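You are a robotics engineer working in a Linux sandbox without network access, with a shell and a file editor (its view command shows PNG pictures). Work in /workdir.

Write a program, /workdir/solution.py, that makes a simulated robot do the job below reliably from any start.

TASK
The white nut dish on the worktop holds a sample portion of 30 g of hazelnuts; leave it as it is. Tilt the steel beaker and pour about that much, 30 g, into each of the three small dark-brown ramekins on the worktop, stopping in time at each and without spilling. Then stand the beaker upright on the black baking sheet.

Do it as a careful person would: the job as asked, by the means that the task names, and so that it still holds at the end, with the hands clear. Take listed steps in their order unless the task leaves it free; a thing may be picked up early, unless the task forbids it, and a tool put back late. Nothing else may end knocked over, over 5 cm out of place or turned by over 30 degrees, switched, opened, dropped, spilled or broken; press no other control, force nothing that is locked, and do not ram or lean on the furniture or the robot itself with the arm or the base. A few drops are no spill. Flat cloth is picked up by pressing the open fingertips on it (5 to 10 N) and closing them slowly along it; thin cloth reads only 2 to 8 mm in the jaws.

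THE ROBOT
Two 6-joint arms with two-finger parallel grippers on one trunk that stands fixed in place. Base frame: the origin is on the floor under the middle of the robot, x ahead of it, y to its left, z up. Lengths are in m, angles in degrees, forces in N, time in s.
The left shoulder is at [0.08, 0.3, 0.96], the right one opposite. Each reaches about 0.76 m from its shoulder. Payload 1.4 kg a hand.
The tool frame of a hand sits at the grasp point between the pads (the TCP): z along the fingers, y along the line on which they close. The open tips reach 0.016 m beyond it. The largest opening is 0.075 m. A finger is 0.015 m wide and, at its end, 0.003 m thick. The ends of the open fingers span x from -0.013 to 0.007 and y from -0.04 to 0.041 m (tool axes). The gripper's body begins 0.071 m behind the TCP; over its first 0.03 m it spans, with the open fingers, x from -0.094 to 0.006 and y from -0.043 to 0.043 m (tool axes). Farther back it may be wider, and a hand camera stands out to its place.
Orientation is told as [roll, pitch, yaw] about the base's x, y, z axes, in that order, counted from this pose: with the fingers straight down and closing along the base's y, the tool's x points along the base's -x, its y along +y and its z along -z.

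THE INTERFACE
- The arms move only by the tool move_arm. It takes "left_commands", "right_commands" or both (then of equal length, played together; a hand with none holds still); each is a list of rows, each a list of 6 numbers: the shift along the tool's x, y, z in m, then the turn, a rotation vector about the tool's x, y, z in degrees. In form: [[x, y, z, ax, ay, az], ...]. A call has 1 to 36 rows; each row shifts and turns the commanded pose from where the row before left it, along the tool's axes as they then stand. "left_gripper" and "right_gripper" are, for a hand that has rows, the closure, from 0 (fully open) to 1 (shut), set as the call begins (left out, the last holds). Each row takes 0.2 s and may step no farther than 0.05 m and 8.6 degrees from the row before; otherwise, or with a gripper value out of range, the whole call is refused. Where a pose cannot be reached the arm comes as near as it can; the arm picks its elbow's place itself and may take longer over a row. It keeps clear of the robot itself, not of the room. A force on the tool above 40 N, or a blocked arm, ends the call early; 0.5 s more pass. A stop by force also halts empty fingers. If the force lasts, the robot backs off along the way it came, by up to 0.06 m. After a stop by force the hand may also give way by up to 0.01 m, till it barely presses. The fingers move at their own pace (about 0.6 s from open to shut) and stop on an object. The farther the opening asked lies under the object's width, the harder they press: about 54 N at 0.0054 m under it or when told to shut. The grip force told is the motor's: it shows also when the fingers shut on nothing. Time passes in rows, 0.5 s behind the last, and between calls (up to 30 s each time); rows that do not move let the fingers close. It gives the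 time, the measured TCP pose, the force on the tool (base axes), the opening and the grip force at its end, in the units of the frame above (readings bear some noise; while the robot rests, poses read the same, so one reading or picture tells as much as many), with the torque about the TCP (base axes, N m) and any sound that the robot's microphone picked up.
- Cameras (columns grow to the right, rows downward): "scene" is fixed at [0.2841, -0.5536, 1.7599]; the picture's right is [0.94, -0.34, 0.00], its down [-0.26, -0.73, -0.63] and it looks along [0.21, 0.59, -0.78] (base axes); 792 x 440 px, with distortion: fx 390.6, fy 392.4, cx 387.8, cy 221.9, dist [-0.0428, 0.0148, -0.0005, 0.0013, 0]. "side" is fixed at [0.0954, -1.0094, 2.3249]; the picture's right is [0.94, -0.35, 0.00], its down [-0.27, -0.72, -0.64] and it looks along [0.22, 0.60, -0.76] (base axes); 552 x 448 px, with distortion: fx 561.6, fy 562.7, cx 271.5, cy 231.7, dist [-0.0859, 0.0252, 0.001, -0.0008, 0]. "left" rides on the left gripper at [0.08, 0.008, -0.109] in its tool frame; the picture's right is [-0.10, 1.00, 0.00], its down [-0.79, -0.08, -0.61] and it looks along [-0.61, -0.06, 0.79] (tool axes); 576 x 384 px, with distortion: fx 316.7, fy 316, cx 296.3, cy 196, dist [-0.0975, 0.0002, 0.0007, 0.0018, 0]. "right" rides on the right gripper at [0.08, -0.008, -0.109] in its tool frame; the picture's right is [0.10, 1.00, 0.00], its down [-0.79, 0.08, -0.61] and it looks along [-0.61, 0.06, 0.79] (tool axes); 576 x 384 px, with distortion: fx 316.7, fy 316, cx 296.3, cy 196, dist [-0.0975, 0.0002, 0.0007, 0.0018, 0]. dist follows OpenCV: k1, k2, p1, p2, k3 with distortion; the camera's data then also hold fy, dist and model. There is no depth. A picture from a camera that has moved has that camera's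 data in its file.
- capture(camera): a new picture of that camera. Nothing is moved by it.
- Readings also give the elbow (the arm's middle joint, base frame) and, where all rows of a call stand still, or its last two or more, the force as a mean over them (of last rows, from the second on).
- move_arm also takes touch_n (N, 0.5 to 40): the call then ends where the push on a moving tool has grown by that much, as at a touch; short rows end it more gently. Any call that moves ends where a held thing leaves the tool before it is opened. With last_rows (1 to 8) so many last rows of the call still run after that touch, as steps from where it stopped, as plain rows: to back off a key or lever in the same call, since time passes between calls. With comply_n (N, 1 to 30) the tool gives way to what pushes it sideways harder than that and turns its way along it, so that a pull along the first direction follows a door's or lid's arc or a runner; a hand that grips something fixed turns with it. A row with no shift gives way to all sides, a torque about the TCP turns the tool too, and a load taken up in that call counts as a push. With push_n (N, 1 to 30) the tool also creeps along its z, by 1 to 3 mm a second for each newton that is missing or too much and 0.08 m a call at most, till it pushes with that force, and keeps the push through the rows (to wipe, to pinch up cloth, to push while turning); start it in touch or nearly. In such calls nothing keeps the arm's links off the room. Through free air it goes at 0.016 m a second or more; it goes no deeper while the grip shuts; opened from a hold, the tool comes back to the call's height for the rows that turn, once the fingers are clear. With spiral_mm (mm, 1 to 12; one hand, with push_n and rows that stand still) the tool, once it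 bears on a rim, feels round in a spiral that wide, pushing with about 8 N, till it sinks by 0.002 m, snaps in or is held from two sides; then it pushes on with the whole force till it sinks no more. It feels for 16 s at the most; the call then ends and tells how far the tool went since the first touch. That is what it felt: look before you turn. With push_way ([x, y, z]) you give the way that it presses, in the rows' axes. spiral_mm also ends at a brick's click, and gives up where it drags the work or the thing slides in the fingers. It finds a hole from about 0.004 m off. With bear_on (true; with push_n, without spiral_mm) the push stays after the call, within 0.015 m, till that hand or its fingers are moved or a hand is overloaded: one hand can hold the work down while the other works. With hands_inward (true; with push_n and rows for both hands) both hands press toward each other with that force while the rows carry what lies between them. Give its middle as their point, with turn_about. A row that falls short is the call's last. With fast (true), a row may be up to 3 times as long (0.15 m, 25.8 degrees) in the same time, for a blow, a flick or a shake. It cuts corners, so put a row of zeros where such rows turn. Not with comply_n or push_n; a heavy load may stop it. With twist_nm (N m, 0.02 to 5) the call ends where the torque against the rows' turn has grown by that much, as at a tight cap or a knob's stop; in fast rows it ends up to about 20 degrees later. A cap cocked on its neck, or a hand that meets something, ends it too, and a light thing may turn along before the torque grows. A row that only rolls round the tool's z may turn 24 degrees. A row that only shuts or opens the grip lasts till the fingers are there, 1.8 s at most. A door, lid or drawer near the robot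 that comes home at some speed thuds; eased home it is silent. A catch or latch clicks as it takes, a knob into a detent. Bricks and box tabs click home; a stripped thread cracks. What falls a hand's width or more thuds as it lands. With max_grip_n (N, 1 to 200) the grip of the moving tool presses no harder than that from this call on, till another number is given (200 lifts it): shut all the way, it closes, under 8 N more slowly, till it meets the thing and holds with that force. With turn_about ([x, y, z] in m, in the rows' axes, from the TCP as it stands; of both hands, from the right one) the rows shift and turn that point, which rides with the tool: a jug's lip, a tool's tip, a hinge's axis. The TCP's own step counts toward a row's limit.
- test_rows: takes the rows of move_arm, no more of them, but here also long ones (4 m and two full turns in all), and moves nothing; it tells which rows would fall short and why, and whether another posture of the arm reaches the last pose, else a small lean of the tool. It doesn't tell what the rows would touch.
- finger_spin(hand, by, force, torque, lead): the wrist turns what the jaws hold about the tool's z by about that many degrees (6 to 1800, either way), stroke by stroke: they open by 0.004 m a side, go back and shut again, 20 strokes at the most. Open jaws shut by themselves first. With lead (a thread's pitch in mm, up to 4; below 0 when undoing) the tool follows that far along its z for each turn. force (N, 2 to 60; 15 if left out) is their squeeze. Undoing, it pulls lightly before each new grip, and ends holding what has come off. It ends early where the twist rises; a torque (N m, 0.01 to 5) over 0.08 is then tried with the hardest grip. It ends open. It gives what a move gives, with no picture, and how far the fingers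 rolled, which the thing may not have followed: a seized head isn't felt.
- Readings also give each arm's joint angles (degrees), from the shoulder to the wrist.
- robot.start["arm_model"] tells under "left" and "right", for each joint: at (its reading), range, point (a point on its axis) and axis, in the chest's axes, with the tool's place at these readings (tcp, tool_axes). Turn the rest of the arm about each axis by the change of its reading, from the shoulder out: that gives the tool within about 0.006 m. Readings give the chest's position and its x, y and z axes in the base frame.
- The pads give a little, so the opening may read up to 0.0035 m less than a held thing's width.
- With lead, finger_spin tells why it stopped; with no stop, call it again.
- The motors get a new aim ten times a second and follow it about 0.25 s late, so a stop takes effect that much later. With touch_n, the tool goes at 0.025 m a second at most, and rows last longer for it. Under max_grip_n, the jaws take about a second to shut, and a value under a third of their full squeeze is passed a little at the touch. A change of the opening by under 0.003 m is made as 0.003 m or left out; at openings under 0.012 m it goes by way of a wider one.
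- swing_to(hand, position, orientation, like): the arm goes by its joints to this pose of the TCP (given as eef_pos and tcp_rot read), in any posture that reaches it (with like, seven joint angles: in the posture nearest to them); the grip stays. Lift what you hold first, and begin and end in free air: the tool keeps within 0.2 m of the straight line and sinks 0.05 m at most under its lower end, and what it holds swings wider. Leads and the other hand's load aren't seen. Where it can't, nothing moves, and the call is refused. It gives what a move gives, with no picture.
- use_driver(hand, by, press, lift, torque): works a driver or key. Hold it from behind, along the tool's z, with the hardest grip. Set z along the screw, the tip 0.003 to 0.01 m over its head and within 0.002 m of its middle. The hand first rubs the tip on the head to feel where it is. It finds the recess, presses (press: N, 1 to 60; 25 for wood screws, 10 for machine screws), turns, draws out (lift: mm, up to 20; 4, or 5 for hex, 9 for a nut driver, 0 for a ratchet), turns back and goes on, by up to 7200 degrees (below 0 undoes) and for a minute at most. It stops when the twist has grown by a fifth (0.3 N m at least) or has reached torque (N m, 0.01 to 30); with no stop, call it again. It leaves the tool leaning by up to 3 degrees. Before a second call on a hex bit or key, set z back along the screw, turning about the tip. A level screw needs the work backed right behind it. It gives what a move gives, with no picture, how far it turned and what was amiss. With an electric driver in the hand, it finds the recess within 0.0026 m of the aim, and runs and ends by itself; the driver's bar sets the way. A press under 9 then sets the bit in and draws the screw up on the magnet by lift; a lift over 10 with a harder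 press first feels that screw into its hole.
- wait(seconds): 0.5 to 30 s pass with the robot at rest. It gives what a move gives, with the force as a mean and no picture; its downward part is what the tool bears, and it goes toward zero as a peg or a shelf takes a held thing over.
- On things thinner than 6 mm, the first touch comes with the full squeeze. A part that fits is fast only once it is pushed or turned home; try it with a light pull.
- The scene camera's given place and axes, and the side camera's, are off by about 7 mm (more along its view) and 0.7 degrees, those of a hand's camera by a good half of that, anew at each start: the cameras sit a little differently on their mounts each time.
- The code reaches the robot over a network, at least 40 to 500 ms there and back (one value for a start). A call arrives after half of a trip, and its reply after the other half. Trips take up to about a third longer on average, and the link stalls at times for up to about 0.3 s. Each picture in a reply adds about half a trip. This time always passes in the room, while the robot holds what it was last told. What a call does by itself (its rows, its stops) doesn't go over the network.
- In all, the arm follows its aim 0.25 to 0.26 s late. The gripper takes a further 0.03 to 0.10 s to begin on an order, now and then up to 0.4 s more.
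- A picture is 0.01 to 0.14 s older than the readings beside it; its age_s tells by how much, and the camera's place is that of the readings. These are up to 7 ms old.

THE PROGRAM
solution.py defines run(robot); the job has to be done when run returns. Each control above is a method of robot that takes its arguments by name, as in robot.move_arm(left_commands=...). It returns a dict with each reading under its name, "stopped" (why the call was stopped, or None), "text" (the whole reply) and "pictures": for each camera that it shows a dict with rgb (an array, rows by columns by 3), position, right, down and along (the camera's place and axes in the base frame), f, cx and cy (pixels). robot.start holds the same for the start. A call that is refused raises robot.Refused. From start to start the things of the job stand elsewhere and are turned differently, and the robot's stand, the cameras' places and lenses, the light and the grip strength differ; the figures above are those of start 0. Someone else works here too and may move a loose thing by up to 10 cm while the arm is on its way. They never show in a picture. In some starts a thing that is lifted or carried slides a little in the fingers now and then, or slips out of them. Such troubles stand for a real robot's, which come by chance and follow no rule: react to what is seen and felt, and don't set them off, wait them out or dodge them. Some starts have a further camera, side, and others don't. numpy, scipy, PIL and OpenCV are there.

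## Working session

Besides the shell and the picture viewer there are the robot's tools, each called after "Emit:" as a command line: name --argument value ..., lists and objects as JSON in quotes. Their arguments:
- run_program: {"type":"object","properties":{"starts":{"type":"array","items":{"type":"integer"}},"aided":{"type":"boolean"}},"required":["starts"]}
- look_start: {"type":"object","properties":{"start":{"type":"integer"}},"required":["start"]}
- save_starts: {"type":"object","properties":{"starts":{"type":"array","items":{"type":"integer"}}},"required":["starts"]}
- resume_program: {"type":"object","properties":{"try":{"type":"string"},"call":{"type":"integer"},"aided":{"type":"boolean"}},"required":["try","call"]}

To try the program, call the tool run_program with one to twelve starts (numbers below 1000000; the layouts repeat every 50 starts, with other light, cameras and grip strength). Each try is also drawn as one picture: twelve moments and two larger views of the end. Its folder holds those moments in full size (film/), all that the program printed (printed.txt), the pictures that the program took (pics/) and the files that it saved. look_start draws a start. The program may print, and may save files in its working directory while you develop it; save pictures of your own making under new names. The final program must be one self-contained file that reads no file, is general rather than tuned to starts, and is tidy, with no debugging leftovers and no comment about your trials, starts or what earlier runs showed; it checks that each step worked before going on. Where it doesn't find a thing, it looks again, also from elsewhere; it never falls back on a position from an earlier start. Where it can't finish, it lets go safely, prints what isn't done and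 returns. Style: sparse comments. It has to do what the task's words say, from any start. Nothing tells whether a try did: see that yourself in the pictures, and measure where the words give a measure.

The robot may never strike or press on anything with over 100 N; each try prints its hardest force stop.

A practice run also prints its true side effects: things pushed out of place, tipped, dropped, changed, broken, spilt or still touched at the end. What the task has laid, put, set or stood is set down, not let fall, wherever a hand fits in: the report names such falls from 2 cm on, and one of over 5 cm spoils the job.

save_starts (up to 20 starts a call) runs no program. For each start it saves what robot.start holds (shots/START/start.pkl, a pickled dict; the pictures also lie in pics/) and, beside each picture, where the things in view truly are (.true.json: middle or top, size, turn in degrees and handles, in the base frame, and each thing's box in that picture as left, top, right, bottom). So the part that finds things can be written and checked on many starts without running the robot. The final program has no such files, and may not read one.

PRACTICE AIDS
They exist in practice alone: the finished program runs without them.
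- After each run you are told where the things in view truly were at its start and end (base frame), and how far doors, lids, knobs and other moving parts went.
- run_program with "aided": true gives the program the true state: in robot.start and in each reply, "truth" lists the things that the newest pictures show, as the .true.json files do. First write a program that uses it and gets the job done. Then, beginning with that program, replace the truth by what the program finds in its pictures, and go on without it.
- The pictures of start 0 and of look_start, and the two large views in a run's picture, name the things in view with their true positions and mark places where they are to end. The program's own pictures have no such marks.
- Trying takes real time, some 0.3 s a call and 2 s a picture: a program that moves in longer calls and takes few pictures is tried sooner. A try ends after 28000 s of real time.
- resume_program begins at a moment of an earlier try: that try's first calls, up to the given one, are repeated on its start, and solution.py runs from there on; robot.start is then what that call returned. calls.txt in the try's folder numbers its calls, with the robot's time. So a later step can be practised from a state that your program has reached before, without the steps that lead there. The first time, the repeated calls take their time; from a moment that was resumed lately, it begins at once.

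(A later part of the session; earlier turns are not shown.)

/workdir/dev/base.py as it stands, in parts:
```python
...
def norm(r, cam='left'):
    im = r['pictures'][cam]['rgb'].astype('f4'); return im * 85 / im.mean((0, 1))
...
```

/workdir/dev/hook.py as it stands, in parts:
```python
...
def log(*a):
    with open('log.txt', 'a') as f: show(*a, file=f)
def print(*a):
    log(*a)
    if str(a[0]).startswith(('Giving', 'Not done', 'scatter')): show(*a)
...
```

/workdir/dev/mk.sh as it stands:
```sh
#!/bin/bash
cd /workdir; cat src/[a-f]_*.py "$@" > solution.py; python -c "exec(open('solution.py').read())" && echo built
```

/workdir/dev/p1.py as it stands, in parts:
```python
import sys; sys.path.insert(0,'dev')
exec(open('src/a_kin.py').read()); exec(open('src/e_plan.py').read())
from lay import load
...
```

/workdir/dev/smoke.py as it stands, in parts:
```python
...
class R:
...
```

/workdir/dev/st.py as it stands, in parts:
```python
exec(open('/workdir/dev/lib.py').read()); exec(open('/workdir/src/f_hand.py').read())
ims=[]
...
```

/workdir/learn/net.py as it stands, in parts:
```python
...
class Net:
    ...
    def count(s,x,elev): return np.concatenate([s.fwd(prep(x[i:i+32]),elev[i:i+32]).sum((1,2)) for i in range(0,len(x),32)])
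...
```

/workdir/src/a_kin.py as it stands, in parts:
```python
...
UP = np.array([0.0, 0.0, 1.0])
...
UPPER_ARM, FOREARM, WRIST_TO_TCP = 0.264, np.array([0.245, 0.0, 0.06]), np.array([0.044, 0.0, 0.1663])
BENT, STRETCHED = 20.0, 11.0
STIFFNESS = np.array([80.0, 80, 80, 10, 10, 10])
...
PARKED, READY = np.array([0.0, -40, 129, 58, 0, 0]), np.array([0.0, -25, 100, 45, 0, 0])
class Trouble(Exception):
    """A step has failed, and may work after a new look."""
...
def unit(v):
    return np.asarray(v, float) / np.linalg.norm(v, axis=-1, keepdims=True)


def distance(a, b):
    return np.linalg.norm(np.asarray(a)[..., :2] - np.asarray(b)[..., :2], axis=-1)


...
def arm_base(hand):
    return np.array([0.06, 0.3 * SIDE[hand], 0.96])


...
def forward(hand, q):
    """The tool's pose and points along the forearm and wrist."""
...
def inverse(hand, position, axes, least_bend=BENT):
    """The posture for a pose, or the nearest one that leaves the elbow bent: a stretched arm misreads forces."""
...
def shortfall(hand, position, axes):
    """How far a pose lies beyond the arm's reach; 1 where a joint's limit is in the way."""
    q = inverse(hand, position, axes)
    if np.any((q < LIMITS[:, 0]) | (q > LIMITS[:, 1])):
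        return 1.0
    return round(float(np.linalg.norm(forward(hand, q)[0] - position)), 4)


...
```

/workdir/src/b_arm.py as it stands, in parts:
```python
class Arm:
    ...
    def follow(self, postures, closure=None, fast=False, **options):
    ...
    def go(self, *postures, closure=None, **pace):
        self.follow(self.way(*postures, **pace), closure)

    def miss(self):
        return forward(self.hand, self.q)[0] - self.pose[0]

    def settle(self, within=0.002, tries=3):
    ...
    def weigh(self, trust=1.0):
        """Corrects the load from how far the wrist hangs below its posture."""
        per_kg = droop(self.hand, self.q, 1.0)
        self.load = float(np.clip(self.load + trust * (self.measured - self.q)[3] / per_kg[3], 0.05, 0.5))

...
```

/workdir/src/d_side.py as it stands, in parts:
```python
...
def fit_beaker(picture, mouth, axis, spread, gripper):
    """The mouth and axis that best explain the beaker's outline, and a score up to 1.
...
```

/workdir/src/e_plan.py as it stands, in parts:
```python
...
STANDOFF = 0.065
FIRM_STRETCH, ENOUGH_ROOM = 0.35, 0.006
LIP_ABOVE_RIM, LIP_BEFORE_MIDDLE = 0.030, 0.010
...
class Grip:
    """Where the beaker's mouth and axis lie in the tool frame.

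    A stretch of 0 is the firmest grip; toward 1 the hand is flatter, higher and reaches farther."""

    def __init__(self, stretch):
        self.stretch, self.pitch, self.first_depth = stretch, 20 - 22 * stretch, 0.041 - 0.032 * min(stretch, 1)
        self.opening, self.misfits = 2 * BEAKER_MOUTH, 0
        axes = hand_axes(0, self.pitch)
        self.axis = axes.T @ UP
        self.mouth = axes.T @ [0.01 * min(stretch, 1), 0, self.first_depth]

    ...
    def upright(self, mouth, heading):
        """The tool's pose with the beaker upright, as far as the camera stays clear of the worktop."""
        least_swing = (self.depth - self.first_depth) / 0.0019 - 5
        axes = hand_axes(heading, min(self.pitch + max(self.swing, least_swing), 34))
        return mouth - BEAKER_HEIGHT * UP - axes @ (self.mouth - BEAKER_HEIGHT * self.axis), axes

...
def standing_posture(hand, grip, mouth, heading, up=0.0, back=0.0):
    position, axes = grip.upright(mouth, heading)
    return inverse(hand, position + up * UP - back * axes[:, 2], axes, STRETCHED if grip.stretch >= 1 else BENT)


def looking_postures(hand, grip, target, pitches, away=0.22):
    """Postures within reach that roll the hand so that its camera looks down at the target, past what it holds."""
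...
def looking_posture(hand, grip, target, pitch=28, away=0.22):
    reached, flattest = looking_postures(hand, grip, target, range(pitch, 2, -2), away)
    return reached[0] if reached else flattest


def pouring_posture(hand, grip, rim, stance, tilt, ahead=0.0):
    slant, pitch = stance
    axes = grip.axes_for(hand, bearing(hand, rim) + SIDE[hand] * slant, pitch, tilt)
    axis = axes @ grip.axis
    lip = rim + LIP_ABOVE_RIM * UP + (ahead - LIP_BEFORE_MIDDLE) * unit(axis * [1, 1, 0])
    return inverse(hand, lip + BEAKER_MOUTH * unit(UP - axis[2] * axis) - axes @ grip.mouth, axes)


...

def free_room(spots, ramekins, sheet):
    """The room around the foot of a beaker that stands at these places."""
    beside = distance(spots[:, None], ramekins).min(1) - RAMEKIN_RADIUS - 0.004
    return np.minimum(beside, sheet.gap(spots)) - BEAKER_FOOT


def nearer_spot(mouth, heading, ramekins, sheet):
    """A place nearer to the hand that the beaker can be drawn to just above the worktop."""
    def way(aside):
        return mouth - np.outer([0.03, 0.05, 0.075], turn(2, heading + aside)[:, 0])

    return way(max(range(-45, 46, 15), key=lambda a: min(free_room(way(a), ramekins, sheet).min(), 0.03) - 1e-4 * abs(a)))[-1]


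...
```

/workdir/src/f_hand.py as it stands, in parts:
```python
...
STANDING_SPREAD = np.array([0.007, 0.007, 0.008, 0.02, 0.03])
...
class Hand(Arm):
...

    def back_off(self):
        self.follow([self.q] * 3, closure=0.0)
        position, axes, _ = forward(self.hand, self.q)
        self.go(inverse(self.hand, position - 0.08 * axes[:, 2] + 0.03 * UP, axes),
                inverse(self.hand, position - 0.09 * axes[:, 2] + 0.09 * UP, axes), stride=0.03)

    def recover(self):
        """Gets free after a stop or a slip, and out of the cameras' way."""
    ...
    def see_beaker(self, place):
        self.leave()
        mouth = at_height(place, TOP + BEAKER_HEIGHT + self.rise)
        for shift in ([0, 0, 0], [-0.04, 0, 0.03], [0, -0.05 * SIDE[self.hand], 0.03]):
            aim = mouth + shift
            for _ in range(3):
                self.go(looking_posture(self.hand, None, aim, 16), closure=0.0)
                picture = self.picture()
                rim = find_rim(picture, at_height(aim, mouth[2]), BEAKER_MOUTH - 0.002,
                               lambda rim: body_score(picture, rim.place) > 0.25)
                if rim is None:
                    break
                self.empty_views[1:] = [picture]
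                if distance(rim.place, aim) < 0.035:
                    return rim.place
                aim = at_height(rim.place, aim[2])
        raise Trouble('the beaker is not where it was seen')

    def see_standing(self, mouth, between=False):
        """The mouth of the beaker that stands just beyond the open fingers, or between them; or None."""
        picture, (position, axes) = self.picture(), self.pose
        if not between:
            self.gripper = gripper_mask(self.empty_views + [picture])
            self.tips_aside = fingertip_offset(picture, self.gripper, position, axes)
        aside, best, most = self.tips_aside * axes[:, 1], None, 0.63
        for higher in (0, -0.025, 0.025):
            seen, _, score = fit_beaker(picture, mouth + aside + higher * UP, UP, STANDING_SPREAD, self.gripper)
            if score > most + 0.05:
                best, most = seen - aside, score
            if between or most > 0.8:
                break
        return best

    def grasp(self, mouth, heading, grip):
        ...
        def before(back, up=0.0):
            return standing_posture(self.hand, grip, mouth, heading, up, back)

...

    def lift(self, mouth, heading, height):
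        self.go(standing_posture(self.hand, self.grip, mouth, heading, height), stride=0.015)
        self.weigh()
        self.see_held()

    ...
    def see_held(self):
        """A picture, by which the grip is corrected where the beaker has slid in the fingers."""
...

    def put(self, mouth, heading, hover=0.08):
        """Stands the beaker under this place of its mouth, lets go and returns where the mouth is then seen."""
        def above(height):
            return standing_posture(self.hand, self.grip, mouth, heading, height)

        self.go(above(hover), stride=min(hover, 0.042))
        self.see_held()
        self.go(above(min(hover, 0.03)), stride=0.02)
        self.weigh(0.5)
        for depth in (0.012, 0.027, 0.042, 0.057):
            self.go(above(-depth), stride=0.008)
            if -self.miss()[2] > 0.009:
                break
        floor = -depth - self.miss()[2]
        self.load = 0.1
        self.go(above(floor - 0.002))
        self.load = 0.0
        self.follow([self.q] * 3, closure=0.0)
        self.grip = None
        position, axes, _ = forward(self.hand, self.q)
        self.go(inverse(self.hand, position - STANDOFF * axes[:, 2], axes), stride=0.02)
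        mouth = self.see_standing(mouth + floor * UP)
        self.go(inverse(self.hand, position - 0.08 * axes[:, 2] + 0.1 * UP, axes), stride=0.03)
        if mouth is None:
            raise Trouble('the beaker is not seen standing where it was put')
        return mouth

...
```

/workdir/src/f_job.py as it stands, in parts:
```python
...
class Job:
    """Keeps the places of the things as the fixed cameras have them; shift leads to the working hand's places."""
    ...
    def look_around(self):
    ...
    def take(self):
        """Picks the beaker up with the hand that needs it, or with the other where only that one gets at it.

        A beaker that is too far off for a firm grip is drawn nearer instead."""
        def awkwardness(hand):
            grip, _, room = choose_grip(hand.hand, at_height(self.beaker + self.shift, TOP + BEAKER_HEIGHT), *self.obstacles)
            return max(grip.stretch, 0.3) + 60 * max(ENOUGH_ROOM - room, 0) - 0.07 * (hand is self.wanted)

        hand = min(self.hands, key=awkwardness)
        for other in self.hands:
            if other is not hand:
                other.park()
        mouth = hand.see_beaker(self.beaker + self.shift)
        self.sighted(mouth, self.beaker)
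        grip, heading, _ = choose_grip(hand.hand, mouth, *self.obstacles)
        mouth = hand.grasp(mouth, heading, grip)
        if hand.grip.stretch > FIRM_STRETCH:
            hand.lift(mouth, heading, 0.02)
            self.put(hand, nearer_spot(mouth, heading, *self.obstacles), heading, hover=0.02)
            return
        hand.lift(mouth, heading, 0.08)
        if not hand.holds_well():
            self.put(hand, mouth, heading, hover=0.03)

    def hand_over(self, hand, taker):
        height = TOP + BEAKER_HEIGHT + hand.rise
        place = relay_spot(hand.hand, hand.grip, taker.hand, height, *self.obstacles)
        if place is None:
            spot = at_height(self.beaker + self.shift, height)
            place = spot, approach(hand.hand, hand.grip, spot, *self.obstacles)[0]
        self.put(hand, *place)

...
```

```bash
cd /workdir; for f in hook w1 w2 x1 smoke; do echo "#### $f"; cat dev/$f.py; done; ls runs
```

```text
#### hook


import time, pickle
np.set_printoptions(precision=4, suppress=True, linewidth=170)
show = print
def log(*a):
    with open('log.txt', 'a') as f: show(*a, file=f)
def print(*a):
    log(*a)
    if str(a[0]).startswith(('Giving', 'Not done', 'scatter')): show(*a)
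class Spy:
    """dev wrapper: logs calls and saves pictures"""
    def __init__(s, robot):
        s._r = robot; s.start = robot.start; s.Refused = robot.Refused; s.n = 0; s.last = robot.start; s.tag = ''; s.truth = robot.start.get('truth'); s.t0 = time.time(); s.calls = 0; s.extra = None
    def __getattr__(s, k):
        f = getattr(s._r, k)
        def g(**a):
            t = time.time(); r = f(**a); s.calls += 1
            if r.get('truth'): s.truth = r['truth']
            if k == 'capture':
                s.n += 1
                pickle.dump(dict(r, readings={k: v for k, v in s.last.items() if k not in ('pictures', 'text', 'arm_model', 'truth')}, extra=s.extra, call=s.calls, grip=s.__dict__.get('grip')), open('snap_%03d_%s_%s.pkl' % (s.n, a['camera'], s.tag), 'wb'))
            elif 'clock' in r:
                s.last = r
                odd = [l[:110] for l in r['text'].split('\n') if l and not l.startswith(('left joints allow', 'right joints allow', 'left_', 'right_', 'chest', 'clock', 'truth', 'stops so far'))]
                if (odd and s.calls > 2 and not s.tag.startswith(('grab', 'count'))) or r['stopped']: print('   !!', s.calls, (r['stopped'] or ' / '.join(odd))[:120])
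            return r
        return g
def things(robot, name):
    return [t for t in robot.truth if t['name'] == name]
def note(robot, arm, tag):
    print('%-10s call %d t %.0f real %.0f' % (tag, robot.calls, robot.last['clock'], time.time() - robot.t0), 'dq', (arm.measured - arm.q).round(1), 'miss', (1000 * arm.miss()).round(1), 'load %.3f open %.4f' % (arm.load, arm.opening))
#### w1


real_run = run
BEFORE = AFTER = None
MAXCALLS = 420
def run(robot):
    spy = Spy(robot); state = {}; short = []
    def wrap(cls, name, before=None, after=None):
        f = getattr(cls, name)
        def g(self, *a, **k):
            if before: before(self, *a, **k)
            r = f(self, *a, **k)
            if after: after(self, r, *a, **k)
            return r
        setattr(cls, name, g)
    def tag(t, extra=None): spy.tag, spy.extra = t, extra
    def mm(v): return str((1000 * np.asarray(v)).round().astype(int).tolist()).replace(' ', '')
    def at(): return 'c%d' % spy.calls
    def gr(h): return 'o%.1f d%.0f sw%.0f' % (1000 * h.opening, 1000 * h.grip.depth, h.grip.swing) if h.grip else 'none'
    def cap(j):
        if spy.calls > MAXCALLS: raise Hopeless('dev cap')
    def ramekin_tag(h, p, arrived=False): tag('%d_%s' % (state['k'], 't%s' % state['tilt'] if arrived else 'first'), p)
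    def filled(j, r, h, k): log('fill', k, h.hand[0], at(), ' '.join(state['seq']), gr(h)); short.append('%d:%.0f' % (k, j.grams[k]))
    wrap(Job, '__init__', after=lambda j, r, *a: state.update(job=j, k=9, seq=[]))
    wrap(Job, 'step', cap)
    wrap(Job, 'look_around', lambda j: tag('far'), lambda j, r: log('far', at(), mm(j.ramekins), mm(j.beaker), mm(j.sheet.middle)))
    wrap(Hand, 'see_beaker', lambda h, p: tag('beaker', np.r_[p[:2], TOP + BEAKER_HEIGHT + h.rise]))
    wrap(Hand, 'see_standing', lambda h, m, *a, **k: tag('standing', m))
    wrap(Hand, 'see_sheet', lambda h, p: tag('sheet', np.r_[p[:2], TOP + h.rise]))
    wrap(Hand, 'see_held', lambda h: setattr(spy, 'grip', (h.grip.mouth.copy(), h.grip.axis.copy())))
    wrap(Hand, 'grasp', after=lambda h, r, m, hd, g: (log('grasp', h.hand, at(), mm(m), mm(r - m), 'stretch %.2f rise %.3f' % (h.grip.stretch, h.rise), gr(h), 'ahead %.0f' % (1000 * np.linalg.norm(np.cross(h.grip.mouth, h.grip.axis)))), short.append(h.hand[0].upper())))
    wrap(Hand, 'lift', lambda h, *a: tag('lift'), lambda h, r, *a: log('lift', at(), 'load %.2f' % h.load, gr(h)))
    wrap(Hand, 'put', lambda h, m, hd, **k: (tag('put'), state.update(g=gr(h))), lambda h, r, m, hd, **k: log('put', h.hand, at(), mm(m), mm(r - m), state['g']))
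    wrap(Hand, 'see_ramekin', ramekin_tag)
    wrap(Hand, 'shake', lambda h, rim, st, tilt, *a, **k: state.update(tilt='%g' % tilt, stance=st))
    wrap(Hand, 'portion', after=lambda h, r, rim: state['seq'].append('%s:%.0f' % (state.get('tilt', ''), r) if state.get('tilt') != state.get('shown') else '%.0f' % r) or state.update(shown=state.get('tilt')))
    wrap(Job, 'fill', lambda j, h, k: state.update(k=k, seq=[], tilt=''), filled)
    if BEFORE: BEFORE(spy)
    real_run(spy)
    show(' '.join(short), at(), 't%.0f' % spy.last['clock'], 'real %.0f' % (time.time() - spy.t0))
    if AFTER: AFTER(spy, state['job'])
#### w2
def AFTER(spy, job):
    if not job.holder and job.ramekins is not None and not job.unfilled:
        job.left.leave(); scatter_all(spy, job.ramekins + job.shift)
#### x1
def BEFORE(spy):
    def grasp(self, mouth, heading, grip):
        def before(back, up=0.0): return standing_posture(self.hand, grip, mouth, heading, up, back)
        def look(name, between=True):
            m = self.see_standing(mouth, between); p, R = self.pose; lost = m is None; m = mouth if lost else m; v = m - p; f = unit(R[:, 2] * [1, 1, 0])
            show('  %s%s ah %.0f lat %.1f dep %.0f | d %.0f z %.0f miss %s F %.0f q3 %.0f' % (name, '?' if lost else '', 1000 * v @ f, 1000 * v @ R[:, 1], 1000 * v[2], 1000 * distance(m, arm_base(self.hand)), 1000 * m[2], str((1000 * self.miss()).round().astype(int).tolist()).replace(' ', ''), np.linalg.norm(spy.last[self.hand + '_contact_force']), self.measured[2]))
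            return m
        show(self.hand, 's %.2f' % grip.stretch, 'true d %.0f' % (1000 * distance(things(spy, 'steel beaker')[0]['centre'], arm_base(self.hand))) if things(spy, 'steel beaker') else '')
        self.go(before(0.09, 0.085), before(0.08, 0.03)); self.go(before(STANDOFF), stride=0.015); self.settle()
        mouth = look('65', False)
        while 0 < shortfall(self.hand, *grip.upright(mouth, heading)) < 1 and grip.stretch < 1: grip = Grip(min(grip.stretch + 0.05, 1))
        self.go(before(STANDOFF - 0.01)); self.go(before(0.03), stride=.02); self.settle(0.0015)
        mouth = look('30')
        self.go(before(0.025)); self.settle(0.0015)
        self.go(before(0), stride=0.02); self.settle(0.003, 1)
        mouth = look('s%.2f' % grip.stretch)
        for _ in range(2):
            if grip.stretch < 1: break
            grip = Grip(grip.stretch + 0.18); self.go(before(0), stride=0.02); self.settle(0.003, 1); mouth = look('s%.2f' % grip.stretch)
        self.rise = mouth[2] - TOP - BEAKER_HEIGHT
        position, axes = self.pose
        self.follow([self.q] * 4, closure=1.0, max_grip_n=20 if grip.stretch > 0.75 else 200)
        show('  closed %.1f F %.0f' % (1000 * self.opening, np.linalg.norm(spy.last[self.hand + '_contact_force'])))
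        if not self.holds: raise Trouble('no hold')
        grip.mouth, grip.axis = axes.T @ (mouth - position) * [1, 0, 1], unit(axes.T @ UP * [1, 0, 1])
        self.grip, self.load, grip.opening = grip, 0.27, self.opening
        return mouth
    Hand.grasp = grasp
    def do(self):
        for hand in self.hands:
            hand.go(PARKED + 15 * hand.aside); hand.parked = True
        self.look_around()
        try: self.take()
        except Trouble as t: show('  T', str(t)[:90])
        self.grams[:] = 30; self.on_sheet = True
    Job.do = do
#### smoke
"""runs solution.py against an ideal arm and the pictures of an earlier run, only to catch plain programming errors"""
import sys,os,glob,pickle,numpy as np
run=sys.argv[1]; S={}; exec(open('/workdir/solution.py').read(),S); os.makedirs('/tmp/smoke',exist_ok=True); os.chdir('/tmp/smoke')
for f in glob.glob('*'): os.remove(f)
from scipy.spatial.transform import Rotation
class R:
    class Refused(Exception): pass
    def __init__(s):
        s.start=pickle.load(open('/workdir/shots/%d/start.pkl'%(int(run.split('start')[1])%50),'rb')); s.start['truth']=[]
        s.fs=sorted(glob.glob(f'/workdir/runs/{run}/snap_*'),key=lambda f:int(f.split('snap_')[1].split('_')[0])); s.st={k:v for k,v in s.start.items() if k not in('pictures','truth')}; s.n=0
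        s.pose={h:S['forward'](h,S['Arm'](s,h).measured)[:2] for h in('left','right')}
    def reply(s):
        s.n+=1
        if s.n>int(sys.argv[2]): print('smoke: enough'); os._exit(0)
        for h,(p,A) in s.pose.items():
            q=S['inverse'](h,p,A,5); g=S['SIDE'][h]; s.st[h+'_joint angles']=[-g*q[0],q[1],0,q[2],q[3],90+g*q[4],g*q[5]]
        return dict(s.st,stopped=None,text='',pictures={})
    def move_arm(s,**a):
        for h in s.pose:
            for r in a.get(h+'_commands',[]): p,A=s.pose[h]; s.pose[h]=p+A@r[:3],A@Rotation.from_rotvec(r[3:],degrees=True).as_matrix()
            if h+'_gripper' in a: s.st[h+'_opening']=.0635 if a[h+'_gripper']>.9 else .075
        return s.reply()
    def wait(s,**a): return s.reply()
    def swing_to(s,**a): return s.reply()
    def capture(s,camera):
        s.reply(); f=next((f for f in s.fs if '_%s_'%camera in f),None)
        if f is None: return dict(pictures={camera:s.start['pictures'][camera]})
        s.fs.remove(f); return dict(pictures=pickle.load(open(f,'rb'))['pictures'])
S['run'](R()); print('smoke: ended')
003_start0
004_start0
005_start0
006_start0
007_start0
008_start0
009_start0
010_start0
011_start0
012_start0
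013_start3
013_start4
013_start6
013_start7
014_start0
014_start3
014_start4
014_start7
015_start10
015_start14
015_start16
015_start17
015_start20
015_start23
015_start25
015_start27
015_start28
015_start3
015_start6
015_start7
016_start10
016_start14
016_start16
016_start17
016_start20
016_start23
016_start25
016_start27
016_start28
016_start3
016_start6
016_start7
017_start10
017_start14
017_start16
017_start20
017_start24
017_start25
017_start28
017_start29
017_start32
017_start38
017_start4
017_start6
018_start24
019_start1
019_start5
019_start6
020_start12
020_start13
020_start15
020_start18
020_start19
020_start2
020_start21
020_start22
020_start26
020_start30
020_start31
020_start9
021_start13
021_start18
021_start19
021_start2
021_start21
021_start22
021_start26
021_start31
022_start113
022_start13
022_start18
022_start31
022_start63
022_start65
022_start68
022_start81
023_start113
023_start13
023_start18
023_start63
023_start68
023_start81
```

```bash
cd /workdir; for s in 13 63 113 18 68 81; do echo "== $s"; grep -v '^$' runs/023_start$s/printed.txt | head -14 | cut -c1-130; done
```

```text
== 13
right s 1.00 true d 775
  65 ah 64 lat -3.3 dep 8 | d 783 z 1088 miss [-1,1,-1] F 2 q3 55
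  30 ah 35 lat -4.2 dep 10 | d 778 z 1086 miss [2,-3,2] F 1 q3 37
  s1.00 ah 27 lat -0.9 dep 37 | d 780 z 1094 miss [0,2,16] F 16 q3 29
  T the right arm was stopped: stopped in row 1 (right hand): the force on the tool passed its
 c30 t38 real 77
== 63
  T the beaker is not where it was seen
 c17 t18 real 41
== 113
right s 1.00 true d 775
  65 ah 91 lat -9.9 dep 54 | d 808 z 1132 miss [0,-1,1] F 9 q3 57
  T the right arm was stopped: stopped in row 1 (right hand): the arm was blocked; the command
 c18 t26 real 57
== 18
left s 1.00 true d 748
  65 ah 88 lat -0.7 dep 15 | d 773 z 1036 miss [0,0,-4] F 5 q3 74
  30 ah 34 lat 1.9 dep 15 | d 768 z 1040 miss [-1,0,1] F 2 q3 48
  s1.00? ah 13 lat -2.0 dep 9 | d 768 z 1040 miss [1,-2,-1] F 10 q3 27
  s1.18 ah 8 lat -2.8 dep 3 | d 766 z 1039 miss [0,-1,-4] F 15 q3 30
  s1.36 ah 13 lat -2.5 dep 11 | d 770 z 1047 miss [1,2,-7] F 11 q3 36
  closed 67.5 F 8
solution.py:489: RuntimeWarning: invalid value encountered in sqrt
  line, half = mouth - depths * axis + radii * sine * toward, radii * np.sqrt(1 - sine ** 2) * across
  T the left arm was stopped: stopped in row 1 (left hand): the held thing left the tool; the 
 c34 t50 real 107
== 68
left s 0.95 true d 748
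  65 ah 73 lat 3.5 dep 10 | d 757 z 1029 miss [0,2,-9] F 7 q3 74
  30 ah 50 lat 0.6 dep 22 | d 767 z 1040 miss [0,0,-1] F 8 q3 59
  s0.95 ah 17 lat -7.6 dep 4 | d 768 z 1044 miss [0,0,-12] F 1 q3 33
  closed 0.8 F 3
  T no hold
 c26 t38 real 77
== 81
right s 1.00 true d 761
  65 ah 76 lat -3.3 dep 23 | d 776 z 1054 miss [0,1,1] F 8 q3 72
  30 ah 36 lat 0.4 dep 9 | d 771 z 1054 miss [0,1,-2] F 6 q3 51
  s1.00 ah 3 lat -2.4 dep 2 | d 765 z 1045 miss [-1,0,1] F 8 q3 24
  s1.18 ah 9 lat 1.1 dep 11 | d 766 z 1048 miss [-2,0,-1] F 18 q3 40
  s1.36 ah 9 lat 0.7 dep 1 | d 765 z 1045 miss [0,1,-5] F 3 q3 44
  closed 71.0 F 7
solution.py:489: RuntimeWarning: invalid value encountered in sqrt
  line, half = mouth - depths * axis + radii * sine * toward, radii * np.sqrt(1 - sine ** 2) * across
  T the beaker is not seen standing where it was put
 c37 t45 real 111
```

```bash
cd /workdir; cp -r src old/src_023; python - <<'E'
import re
def sub(f,a,b):
    s=open(f).read(); assert s.count(a)==1,(f,a,s.count(a)); open(f,'w').write(s.replace(a,b))
sub('src/a_kin.py','BENT, STRETCHED = 20.0, 11.0','BENT, STRETCHED = 20.0, 15.0')
p='src/e_plan.py'
sub(p,'FIRM_STRETCH, ENOUGH_ROOM = 0.35, 0.006','FIRM_STRETCH, MOST_STRETCH, ENOUGH_ROOM = 0.35, 1.5, 0.006')
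sub(p,'toward 1 the hand is flatter, higher and reaches farther."""','with more, the hand is flatter, higher and reaches farther."""')
sub(p,'0.041 - 0.032 * min(stretch, 1)','0.041 - 0.028 * min(stretch, 1)')
sub(p,'''def pouring_posture(''','''def beaker_viewpoint(hand, mouth):
    """The steepest look at the beaker that is within reach; a flatter one is taken from farther off."""
    for pitch, away in ((16, 0.22), (12, 0.26), (8, 0.32), (4, 0.36)):
        reached, posture = looking_postures(hand, None, mouth, [pitch], away)
        if reached:
            break
    return posture


def pouring_posture(''')
sub(p,'''def free_room(''','''def reaching_grip(hand, mouth, heading, stretch, most=MOST_STRETCH):
    """The grip of this stretch, or of as much more as it takes to reach the beaker."""
    while stretch < most and 0 < shortfall(hand, *Grip(stretch).upright(mouth, heading)) < 1:
        stretch += 0.05
    return Grip(min(stretch, most))


def free_room(''')
p='src/f_hand.py'
sub(p,'''    def back_off(self):
        self.follow([self.q] * 3, closure=0.0)
        position, axes, _ = forward(self.hand, self.q)
        self.go(inverse(self.hand, position - 0.08 * axes[:, 2] + 0.03 * UP, axes),
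                inverse(self.hand, position - 0.09 * axes[:, 2] + 0.09 * UP, axes), stride=0.03)
''','''    def back_off(self):
        """Opens the fingers and takes them away, upward first so that they cannot hook the beaker's rim."""
        self.follow([self.q] * 3, closure=0.0)
        position, axes, _ = forward(self.hand, self.q)
        self.go(*[inverse(self.hand, position - back * axes[:, 2] + up * UP, axes, STRETCHED)
                  for back, up in ((0.01, 0.045), (0.09, 0.09))], stride=0.025)
''')
sub(p,'self.go(looking_posture(self.hand, None, aim, 16), closure=0.0)','self.go(beaker_viewpoint(self.hand, aim), closure=0.0)')
sub(p,'''        for higher in (0, -0.025, 0.025):
            seen, _, score = fit_beaker(picture, mouth + aside + higher * UP, UP, STANDING_SPREAD, self.gripper)
            if score > most + 0.05:
                best, most = seen - aside, score
            if between or most > 0.8:
                break
        return best
''','''        for higher in np.array([0, -1, 1]) * (0.015 if between else 0.025):
            seen, _, score = fit_beaker(picture, mouth + aside + higher * UP, UP, STANDING_SPREAD, self.gripper)
            if score > most + 0.05:
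                best, most = seen - aside, score
            if most > 0.8:
                break
        return best

    def edge_up(self, mouth, heading, grip):
        """Brings the fingers round the rim of a far beaker in steps, with a look after each: a long arm strays."""
        back, most, high = STANDOFF - 0.02, MOST_STRETCH, 0
        for _ in range(10):
            grip = reaching_grip(self.hand, mouth, heading, grip.stretch, most)
            self.go(standing_posture(self.hand, grip, mouth, heading, back=back), stride=0.02)
            self.settle(0.002, 2)
            seen = self.see_standing(mouth, between=True)
            if seen is None:
                back += 0.012
                continue
            mouth, (position, axes) = seen, self.pose
            ahead, aside, depth = (mouth - position) @ np.array([unit(axes[:, 2] * [1, 1, 0]), axes[:, 1], UP]).T
            high = high + 1 if depth < 0.007 else 0
            if high > 1 and grip.stretch > 1:
                most = grip.stretch - 0.2  # the camera is resting on the worktop
            if not high and abs(aside) < max(0.003, 0.1 * ahead):
                if ahead < 0.018:
                    return mouth, grip
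                back = max(min(back, ahead) - 0.02, 0)
        self.back_off()
        raise Trouble('the fingers did not get round the beaker')
''')
sub(p,'''        while 0 < shortfall(self.hand, *grip.upright(mouth, heading)) < 1 and grip.stretch < 1:
            grip = Grip(min(grip.stretch + 0.05, 1))
        self.go(before(STANDOFF - 0.01))
        self.settle(0.0015)
        self.go(before(0), stride=0.02)
        self.settle(0.006, 1)
''','''        grip = reaching_grip(self.hand, mouth, heading, grip.stretch)
        if grip.stretch > FIRM_STRETCH:
            mouth, grip = self.edge_up(mouth, heading, grip)
        else:
            self.go(before(STANDOFF - 0.01))
            self.settle(0.0015)
            self.go(before(0), stride=0.02)
            self.settle(0.006, 1)
''')
sub(p,'''    def put(self, mouth, heading, hover=0.08):
        """Stands the beaker under this place of its mouth, lets go and returns where the mouth is then seen."""
        def above(height):
            return standing_posture(self.hand, self.grip, mouth, heading, height)

        self.go(above(hover), stride=min(hover, 0.042))
        self.see_held()
        self.go(above(min(hover, 0.03)), stride=0.02)
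        self.weigh(0.5)
        for depth in (0.012, 0.027, 0.042, 0.057):
            self.go(above(-depth), stride=0.008)
            if -self.miss()[2] > 0.009:
                break
        floor = -depth - self.miss()[2]
        self.load = 0.1
        self.go(above(floor - 0.002))
        self.load = 0.0
        self.follow([self.q] * 3, closure=0.0)
        self.grip = None
        position, axes, _ = forward(self.hand, self.q)
        self.go(inverse(self.hand, position - STANDOFF * axes[:, 2], axes), stride=0.02)
        mouth = self.see_standing(mouth + floor * UP)
''','''    def set_down(self, mouth, heading):
        """Lowers the beaker till it is borne, eases off and opens the fingers; returns where its mouth then is."""
        def above(height):
            return standing_posture(self.hand, self.grip, mouth, heading, height)

        self.weigh(0.5)
        for depth in (0.012, 0.027, 0.042, 0.057):
            self.go(above(-depth), stride=0.008)
            if -self.miss()[2] > 0.009:
                break
        floor = -depth - self.miss()[2]
        self.load = 0.1
        self.go(above(floor - 0.002))
        self.load = 0.0
        self.follow([self.q] * 3, closure=0.0)
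        self.grip = None
        return mouth + floor * UP

    def draw(self, mouth, spot, heading):
        """Moves the beaker, held by its rim, to a nearer spot just above the worktop."""
        self.go(standing_posture(self.hand, self.grip, mouth, heading, 0.02), stride=0.012)
        self.weigh()
        self.go(standing_posture(self.hand, self.grip, spot, heading, 0.018), stride=0.015)
        self.set_down(spot, heading)
        self.back_off()

    def put(self, mouth, heading, hover=0.08):
        """Stands the beaker under this place of its mouth, lets go and returns where the mouth is then seen."""
        self.go(standing_posture(self.hand, self.grip, mouth, heading, hover), stride=min(hover, 0.042))
        self.see_held()
        self.go(standing_posture(self.hand, self.grip, mouth, heading, 0.03), stride=0.02)
        mouth = self.set_down(mouth, heading)
        position, axes, _ = forward(self.hand, self.q)
        self.go(inverse(self.hand, position - STANDOFF * axes[:, 2], axes), stride=0.02)
        mouth = self.see_standing(mouth)
''')
sub(p,'''    def lift(self, mouth, heading, height):
        self.go(standing_posture(self.hand, self.grip, mouth, heading, height), stride=0.015)''','''    def lift(self, mouth, heading):
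        self.go(standing_posture(self.hand, self.grip, mouth, heading, 0.08), stride=0.015)''')
p='src/f_job.py'
sub(p,'''            hand.lift(mouth, heading, 0.02)
            self.put(hand, nearer_spot(mouth, heading, *self.obstacles), heading, hover=0.02)
            return
        hand.lift(mouth, heading, 0.08)
''','''            spot = nearer_spot(mouth, heading, *self.obstacles)
            hand.draw(mouth, spot, heading)
            self.beaker = spot[:2] - self.shift
            return
        hand.lift(mouth, heading)
''')
E
cat > dev/x1.py <<'E'
def BEFORE(spy):
    f = Hand.see_standing
    def see(self, mouth, between=False):
        m = f(self, mouth, between); p, R = self.pose; v = (mouth if m is None else m) - p
        log('  c%d%s ah %.0f lat %.1f dep %.0f | d %.0f z %.0f miss %s F %.0f q3 %.0f pit %.0f' % (spy.calls, '?' if m is None else '', 1000 * v @ unit(R[:, 2] * [1, 1, 0]), 1000 * v @ R[:, 1], 1000 * v[2], 1000 * distance(v + p, arm_base(self.hand)), 1000 * (v + p)[2], str((1000 * self.miss()).round().astype(int).tolist()).replace(' ', ''), np.linalg.norm(spy.last[self.hand + '_contact_force']), self.measured[2], -np.degrees(np.arcsin(R[2, 2]))))
        return m
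    Hand.see_standing = see
    def do(self):
        for hand in self.hands:
            hand.go(PARKED + 15 * hand.aside); hand.parked = True
        self.look_around()
        for _ in range(4):
            try:
                self.take()
                if self.holder: self.hand_over(self.holder, self.wanted); break
            except Trouble as t: print('  T', str(t)[:90]); self.recover()
        self.grams[:] = 30; self.on_sheet = True
    Job.do = do
E
dev/mk.sh dev/hook.py dev/w1.py dev/x1.py; timeout 500 python -u dev/smoke.py 021_start31 60 2>&1 | tail; cat /tmp/smoke/log.txt | tail -20
```

```text
built
smoke: enough
far c4 [[554,82],[575,253],[697,167]] [753,2] [655,-245]
  c13 ah 79 lat -7.9 dep 32 | d 779 z 1063 miss [3,-2,-3] F 1 q3 72 pit -2
  c17 ah 37 lat 4.1 dep 28 | d 763 z 1064 miss [-2,2,3] F 1 q3 64 pit -13
  c21 ah 32 lat -16.9 dep 51 | d 740 z 1100 miss [3,-3,-7] F 1 q3 73 pit -14
  c25 ah 77 lat 3.7 dep 21 | d 761 z 1101 miss [1,3,-3] F 1 q3 79 pit -13
  c29? ah 32 lat -2.8 dep 26 | d 761 z 1101 miss [-1,-3,7] F 1 q3 59 pit -12
  c33 ah 53 lat -17.6 dep 10 | d 766 z 1097 miss [3,-2,-7] F 1 q3 67 pit -14
  c37? ah 44 lat 2.4 dep 29 | d 766 z 1097 miss [-3,2,7] F 1 q3 63 pit -12
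  c41? ah 60 lat 2.2 dep 17 | d 766 z 1097 miss [1,3,-7] F 1 q3 70 pit -14
  c45? ah 72 lat 2.2 dep 19 | d 766 z 1097 miss [1,3,-7] F 1 q3 75 pit -14
  c49? ah 84 lat 2.2 dep 22 | d 766 z 1097 miss [1,3,-7] F 1 q3 81 pit -14
  c53? ah 95 lat 2.1 dep 25 | d 766 z 1097 miss [2,3,-7] F 1 q3 85 pit -14
  T the fingers did not get round the beaker
far c59 [[553,84],[574,255],[696,161]] [752,2] [655,-245]
```

```bash
cd /workdir; python - <<'E'
def sub(f,a,b):
    s=open(f).read(); assert s.count(a)==1,(f,a,s.count(a)); open(f,'w').write(s.replace(a,b))
p='src/f_hand.py'
sub(p,'def edge_up(self, mouth, heading, grip):','def edge_up(self, mouth, heading, stretch):')
sub(p,'back, most, high = STANDOFF - 0.02, MOST_STRETCH, 0','steps_left, most, high = 2, MOST_STRETCH, 0')
sub(p,'''            grip = reaching_grip(self.hand, mouth, heading, grip.stretch, most)
            self.go(standing_posture(self.hand, grip, mouth, heading, back=back), stride=0.02)''','''            grip = reaching_grip(self.hand, mouth, heading, stretch, most)
            self.go(standing_posture(self.hand, grip, mouth, heading, back=0.022 * steps_left), stride=0.02)''')
sub(p,'''                back += 0.012
''','''                steps_left = min(steps_left + 1, 3)
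''')
sub(p,'''                if ahead < 0.018:
                    return mouth, grip
                back = max(min(back, ahead) - 0.02, 0)
''','''                if not steps_left and ahead < 0.018:
                    return mouth, grip
                steps_left = max(steps_left - 1, 0)
''')
sub(p,'''        grip = reaching_grip(self.hand, mouth, heading, grip.stretch)
        if grip.stretch > FIRM_STRETCH:
            mouth, grip = self.edge_up(mouth, heading, grip)
''','''        planned, grip = grip, reaching_grip(self.hand, mouth, heading, grip.stretch)
        if grip.stretch > FIRM_STRETCH:
            mouth, grip = self.edge_up(mouth, heading, planned.stretch)
''')
E
dev/mk.sh dev/hook.py dev/w1.py dev/x1.py; timeout 500 python -u dev/smoke.py 021_start31 40 2>&1 | tail -3; cat /tmp/smoke/log.txt | tail -4
```

```text
built
smoke: enough
  c25 ah 75 lat 3.9 dep 10 | d 758 z 1097 miss [2,3,-2] F 1 q3 71 pit -2
  c29? ah 30 lat -2.7 dep 22 | d 758 z 1097 miss [0,-3,7] F 1 q3 52 pit -3
  c33 ah 61 lat -16.2 dep 7 | d 763 z 1095 miss [3,-2,-7] F 1 q3 66 pit -5
  c37? ah 53 lat 2.3 dep 30 | d 763 z 1095 miss [-2,2,11] F 1 q3 66 pit -7
```

Emit:
run_program --starts '[13,63,18,68,81,65]' --aided true

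```text
start 13: the program ran to its end; ended at 125 s after 87 calls; force stops 0; side effects: none; picture: runs/024_start13/film.png
truly, at the start (base frame, m): steel beaker middle [0.8, -0.069, 0.983], turned 2.0 degrees; ramekin middle [0.529, 0.049, 0.941], turned 140.0 degrees; ramekin middle [0.556, 0.206, 0.941], turned -84.0 degrees; ramekin middle [0.707, 0.094, 0.941], turned 0.0 degrees; small baking sheet middle [0.682, -0.356, 0.93], turned 78.0 degrees; food box cupboard drawer middle [0.7, -0.265, 0.793], slid to 0.0 (shut 0.0, open 0.41); bowl cupboard drawer middle [0.699, 0.25, 0.792], slid to 0.0 (shut 0.0, open 0.41)
truly, at the end (base frame, m): steel beaker middle [0.588, -0.087, 0.983], turned 1.0 degrees; ramekin middle [0.55, 0.073, 0.941], turned 144.0 degrees; ramekin middle [0.556, 0.206, 0.941], turned -84.0 degrees; ramekin middle [0.707, 0.094, 0.941], turned 0.0 degrees; small baking sheet middle [0.682, -0.356, 0.93], turned 78.0 degrees; nut dish middle [0.86, 0.08, 0.943], turned 0.0 degrees; sticky note middle [0.74, -0.035, 1.505], turned -90.0 degrees; food box cupboard drawer middle [0.7, -0.265, 0.793], slid to 0.0 (shut 0.0, open 0.41)
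truly, parts that move: food box cupboard drawer slides from 0 (shut) to 410 (open) mm: 0 at the start, 0 to 0 on the way, 0 at the end; bowl cupboard drawer slides from 0 (shut) to 410 (open) mm: 0 at the start, 0 to 0 on the way, 0 at the end; switch turns from 0 (shut) to 14 (open) degrees: 0 at the start, 0 to 0 on the way, 0 at the end; lid turns from 0 (shut) to 82 (open) degrees: -0 at the start, -0 to -0 on the way, -0 at the end
R R L c87 t125 real 365

start 63: the program ran to its end; ended at 157 s after 118 calls; force stops 0; side effects: none; picture: runs/024_start63/film.png
truly, at the start (base frame, m): steel beaker middle [0.8, -0.069, 0.983], turned 2.0 degrees; ramekin middle [0.529, 0.049, 0.941], turned 140.0 degrees; ramekin middle [0.556, 0.206, 0.941], turned -84.0 degrees; ramekin middle [0.707, 0.094, 0.941], turned 0.0 degrees; small baking sheet middle [0.682, -0.356, 0.93], turned 78.0 degrees; food box cupboard drawer middle [0.7, -0.265, 0.793], slid to 0.0 (shut 0.0, open 0.41); bowl cupboard drawer middle [0.699, 0.25, 0.792], slid to 0.0 (shut 0.0, open 0.41); front right hob knob middle [0.491, 0.66, 0.805], turned to -0.0 degrees (shut 0.0, open 240.0)
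truly, at the end (base frame, m): steel beaker middle [0.613, -0.081, 0.983], turned -55.0 degrees; ramekin middle [0.553, 0.061, 0.941], turned 152.0 degrees; ramekin middle [0.556, 0.206, 0.941], turned -84.0 degrees; ramekin middle [0.707, 0.094, 0.941], turned 0.0 degrees; small baking sheet middle [0.682, -0.356, 0.93], turned 78.0 degrees; nut dish middle [0.86, 0.08, 0.943], turned 0.0 degrees; sticky note middle [0.74, -0.035, 1.505], turned -90.0 degrees; food box cupboard drawer middle [0.7, -0.265, 0.793], slid to 0.0 (shut 0.0, open 0.41)
truly, parts that move: food box cupboard drawer slides from 0 (shut) to 410 (open) mm: 0 at the start, 0 to 0 on the way, 0 at the end; bowl cupboard drawer slides from 0 (shut) to 410 (open) mm: 0 at the start, 0 to 0 on the way, 0 at the end; front right hob knob turns from 0 (shut) to 240 (open) degrees: -0 at the start, -0 to -0 on the way, -0 at the end; switch turns from 0 (shut) to 14 (open) degrees: 0 at the start, 0 to 0 on the way, 0 at the end; lid turns from 0 (shut) to 82 (open) degrees: -0 at the start, -0 to -0 on the way, -0 at the end
R R L L c118 t157 real 440

start 18: the program ran to its end; ended at 175 s after 107 calls; force stops 1, the hardest at 40 N; side effects: none; picture: runs/024_start18/film.png
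truly, at the start (base frame, m): steel beaker middle [0.753, 0.019, 0.983], turned 111.0 degrees; ramekin middle [0.585, 0.121, 0.941], turned -81.0 degrees; ramekin middle [0.595, 0.264, 0.941], turned 83.0 degrees; ramekin middle [0.773, 0.181, 0.941], turned 5.0 degrees; small baking sheet middle [0.709, -0.198, 0.93], turned 167.0 degrees; bowl cupboard drawer middle [0.749, 0.4, 0.792], slid to 0.0 (shut 0.0, open 0.41); food box cupboard drawer middle [0.75, -0.115, 0.793], slid to 0.0 (shut 0.0, open 0.41)
truly, at the end (base frame, m): steel beaker middle [0.69, 0.041, 0.983], turned 120.0 degrees; ramekin middle [0.583, 0.128, 0.941], turned -93.0 degrees; ramekin middle [0.595, 0.264, 0.941], turned 83.0 degrees; ramekin middle [0.773, 0.181, 0.941], turned 5.0 degrees; small baking sheet middle [0.709, -0.198, 0.93], turned 167.0 degrees; food box cupboard drawer middle [0.75, -0.115, 0.793], slid to 0.0 (shut 0.0, open 0.41); nut dish middle [0.91, 0.23, 0.943], turned 0.0 degrees
truly, parts that move: bowl cupboard drawer slides from 0 (shut) to 410 (open) mm: 0 at the start, 0 to 0 on the way, 0 at the end; food box cupboard drawer slides from 0 (shut) to 410 (open) mm: 0 at the start, 0 to 0 on the way, 0 at the end
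L c107 t175 real 359

start 68: the program ran to its end; ended at 86 s after 61 calls; force stops 0; side effects: none; picture: runs/024_start68/film.png
truly, at the start (base frame, m): steel beaker middle [0.753, 0.019, 0.983], turned 111.0 degrees; ramekin middle [0.585, 0.121, 0.941], turned -81.0 degrees; ramekin middle [0.595, 0.264, 0.941], turned 83.0 degrees; ramekin middle [0.773, 0.181, 0.941], turned 5.0 degrees; small baking sheet middle [0.709, -0.198, 0.93], turned 167.0 degrees; bowl cupboard drawer middle [0.749, 0.4, 0.792], slid to 0.0 (shut 0.0, open 0.41); food box cupboard drawer middle [0.75, -0.115, 0.793], slid to 0.0 (shut 0.0, open 0.41)
truly, at the end (base frame, m): steel beaker middle [0.6, -0.002, 0.983], turned 81.0 degrees; ramekin middle [0.585, 0.121, 0.941], turned -81.0 degrees; ramekin middle [0.595, 0.264, 0.941], turned 83.0 degrees; ramekin middle [0.773, 0.181, 0.941], turned 5.0 degrees; small baking sheet middle [0.709, -0.198, 0.93], turned 167.0 degrees; food box cupboard drawer middle [0.75, -0.115, 0.793], slid to 0.0 (shut 0.0, open 0.41)
truly, parts that move: bowl cupboard drawer slides from 0 (shut) to 410 (open) mm: 0 at the start, 0 to 0 on the way, 0 at the end; food box cupboard drawer slides from 0 (shut) to 410 (open) mm: 0 at the start, 0 to 0 on the way, 0 at the end
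L L c61 t86 real 241

start 81: the program ran to its end; ended at 76 s after 57 calls; force stops 0; side effects: none; picture: runs/024_start81/film.png
truly, at the start (base frame, m): steel beaker middle [0.761, -0.003, 0.983], turned 165.0 degrees; ramekin middle [0.562, 0.078, 0.941], turned 176.0 degrees; ramekin middle [0.583, 0.246, 0.941], turned 104.0 degrees; ramekin middle [0.709, 0.163, 0.941], turned -75.0 degrees; small baking sheet middle [0.664, -0.249, 0.929], turned -52.0 degrees; bowl cupboard drawer middle [0.749, 0.3, 0.792], slid to 0.0 (shut 0.0, open 0.41); food box cupboard drawer middle [0.75, -0.215, 0.793], slid to 0.0 (shut 0.0, open 0.41)
truly, at the end (base frame, m): steel beaker middle [0.596, -0.046, 0.983], turned 150.0 degrees; ramekin middle [0.56, 0.083, 0.941], turned 166.0 degrees; ramekin middle [0.583, 0.246, 0.941], turned 104.0 degrees; ramekin middle [0.709, 0.163, 0.941], turned -75.0 degrees; small baking sheet middle [0.664, -0.249, 0.929], turned -52.0 degrees; nut dish middle [0.91, 0.13, 0.943], turned 0.0 degrees
truly, parts that move: bowl cupboard drawer slides from 0 (shut) to 410 (open) mm: 0 at the start, 0 to 0 on the way, 0 at the end; food box cupboard drawer slides from 0 (shut) to 410 (open) mm: 0 at the start, 0 to 0 on the way, 0 at the end; switch turns from 0 (shut) to 14 (open) degrees: 0 at the start, 0 to 0 on the way, 0 at the end
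R L c57 t76 real 233

start 65: the program ran to its end; ended at 73 s after 58 calls; force stops 0; side effects: none; picture: runs/024_start65/film.png
truly, at the start (base frame, m): steel beaker middle [0.776, -0.024, 0.983], turned -143.0 degrees; ramekin middle [0.608, 0.068, 0.941], turned 16.0 degrees; ramekin middle [0.536, 0.295, 0.941], turned 72.0 degrees; ramekin middle [0.73, 0.188, 0.941], turned 176.0 degrees; small baking sheet middle [0.614, -0.254, 0.93], turned 23.0 degrees; bowl cupboard drawer middle [0.699, 0.35, 0.792], slid to 0.0 (shut 0.0, open 0.41); food box cupboard drawer middle [0.7, -0.165, 0.793], slid to 0.0 (shut 0.0, open 0.41)
truly, at the end (base frame, m): steel beaker middle [0.567, -0.065, 0.983], turned -138.0 degrees; ramekin middle [0.608, 0.068, 0.941], turned 16.0 degrees; ramekin middle [0.536, 0.295, 0.941], turned 72.0 degrees; ramekin middle [0.73, 0.188, 0.941], turned 176.0 degrees; small baking sheet middle [0.614, -0.254, 0.93], turned 23.0 degrees; food box cupboard drawer middle [0.7, -0.165, 0.793], slid to 0.0 (shut 0.0, open 0.41)
truly, parts that move: bowl cupboard drawer slides from 0 (shut) to 410 (open) mm: 0 at the start, 0 to 0 on the way, 0 at the end; food box cupboard drawer slides from 0 (shut) to 410 (open) mm: 0 at the start, 0 to 0 on the way, 0 at the end; switch turns from 0 (shut) to 14 (open) degrees: 0 at the start, 0 to 0 on the way, 0 at the end
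R R c58 t73 real 221
```

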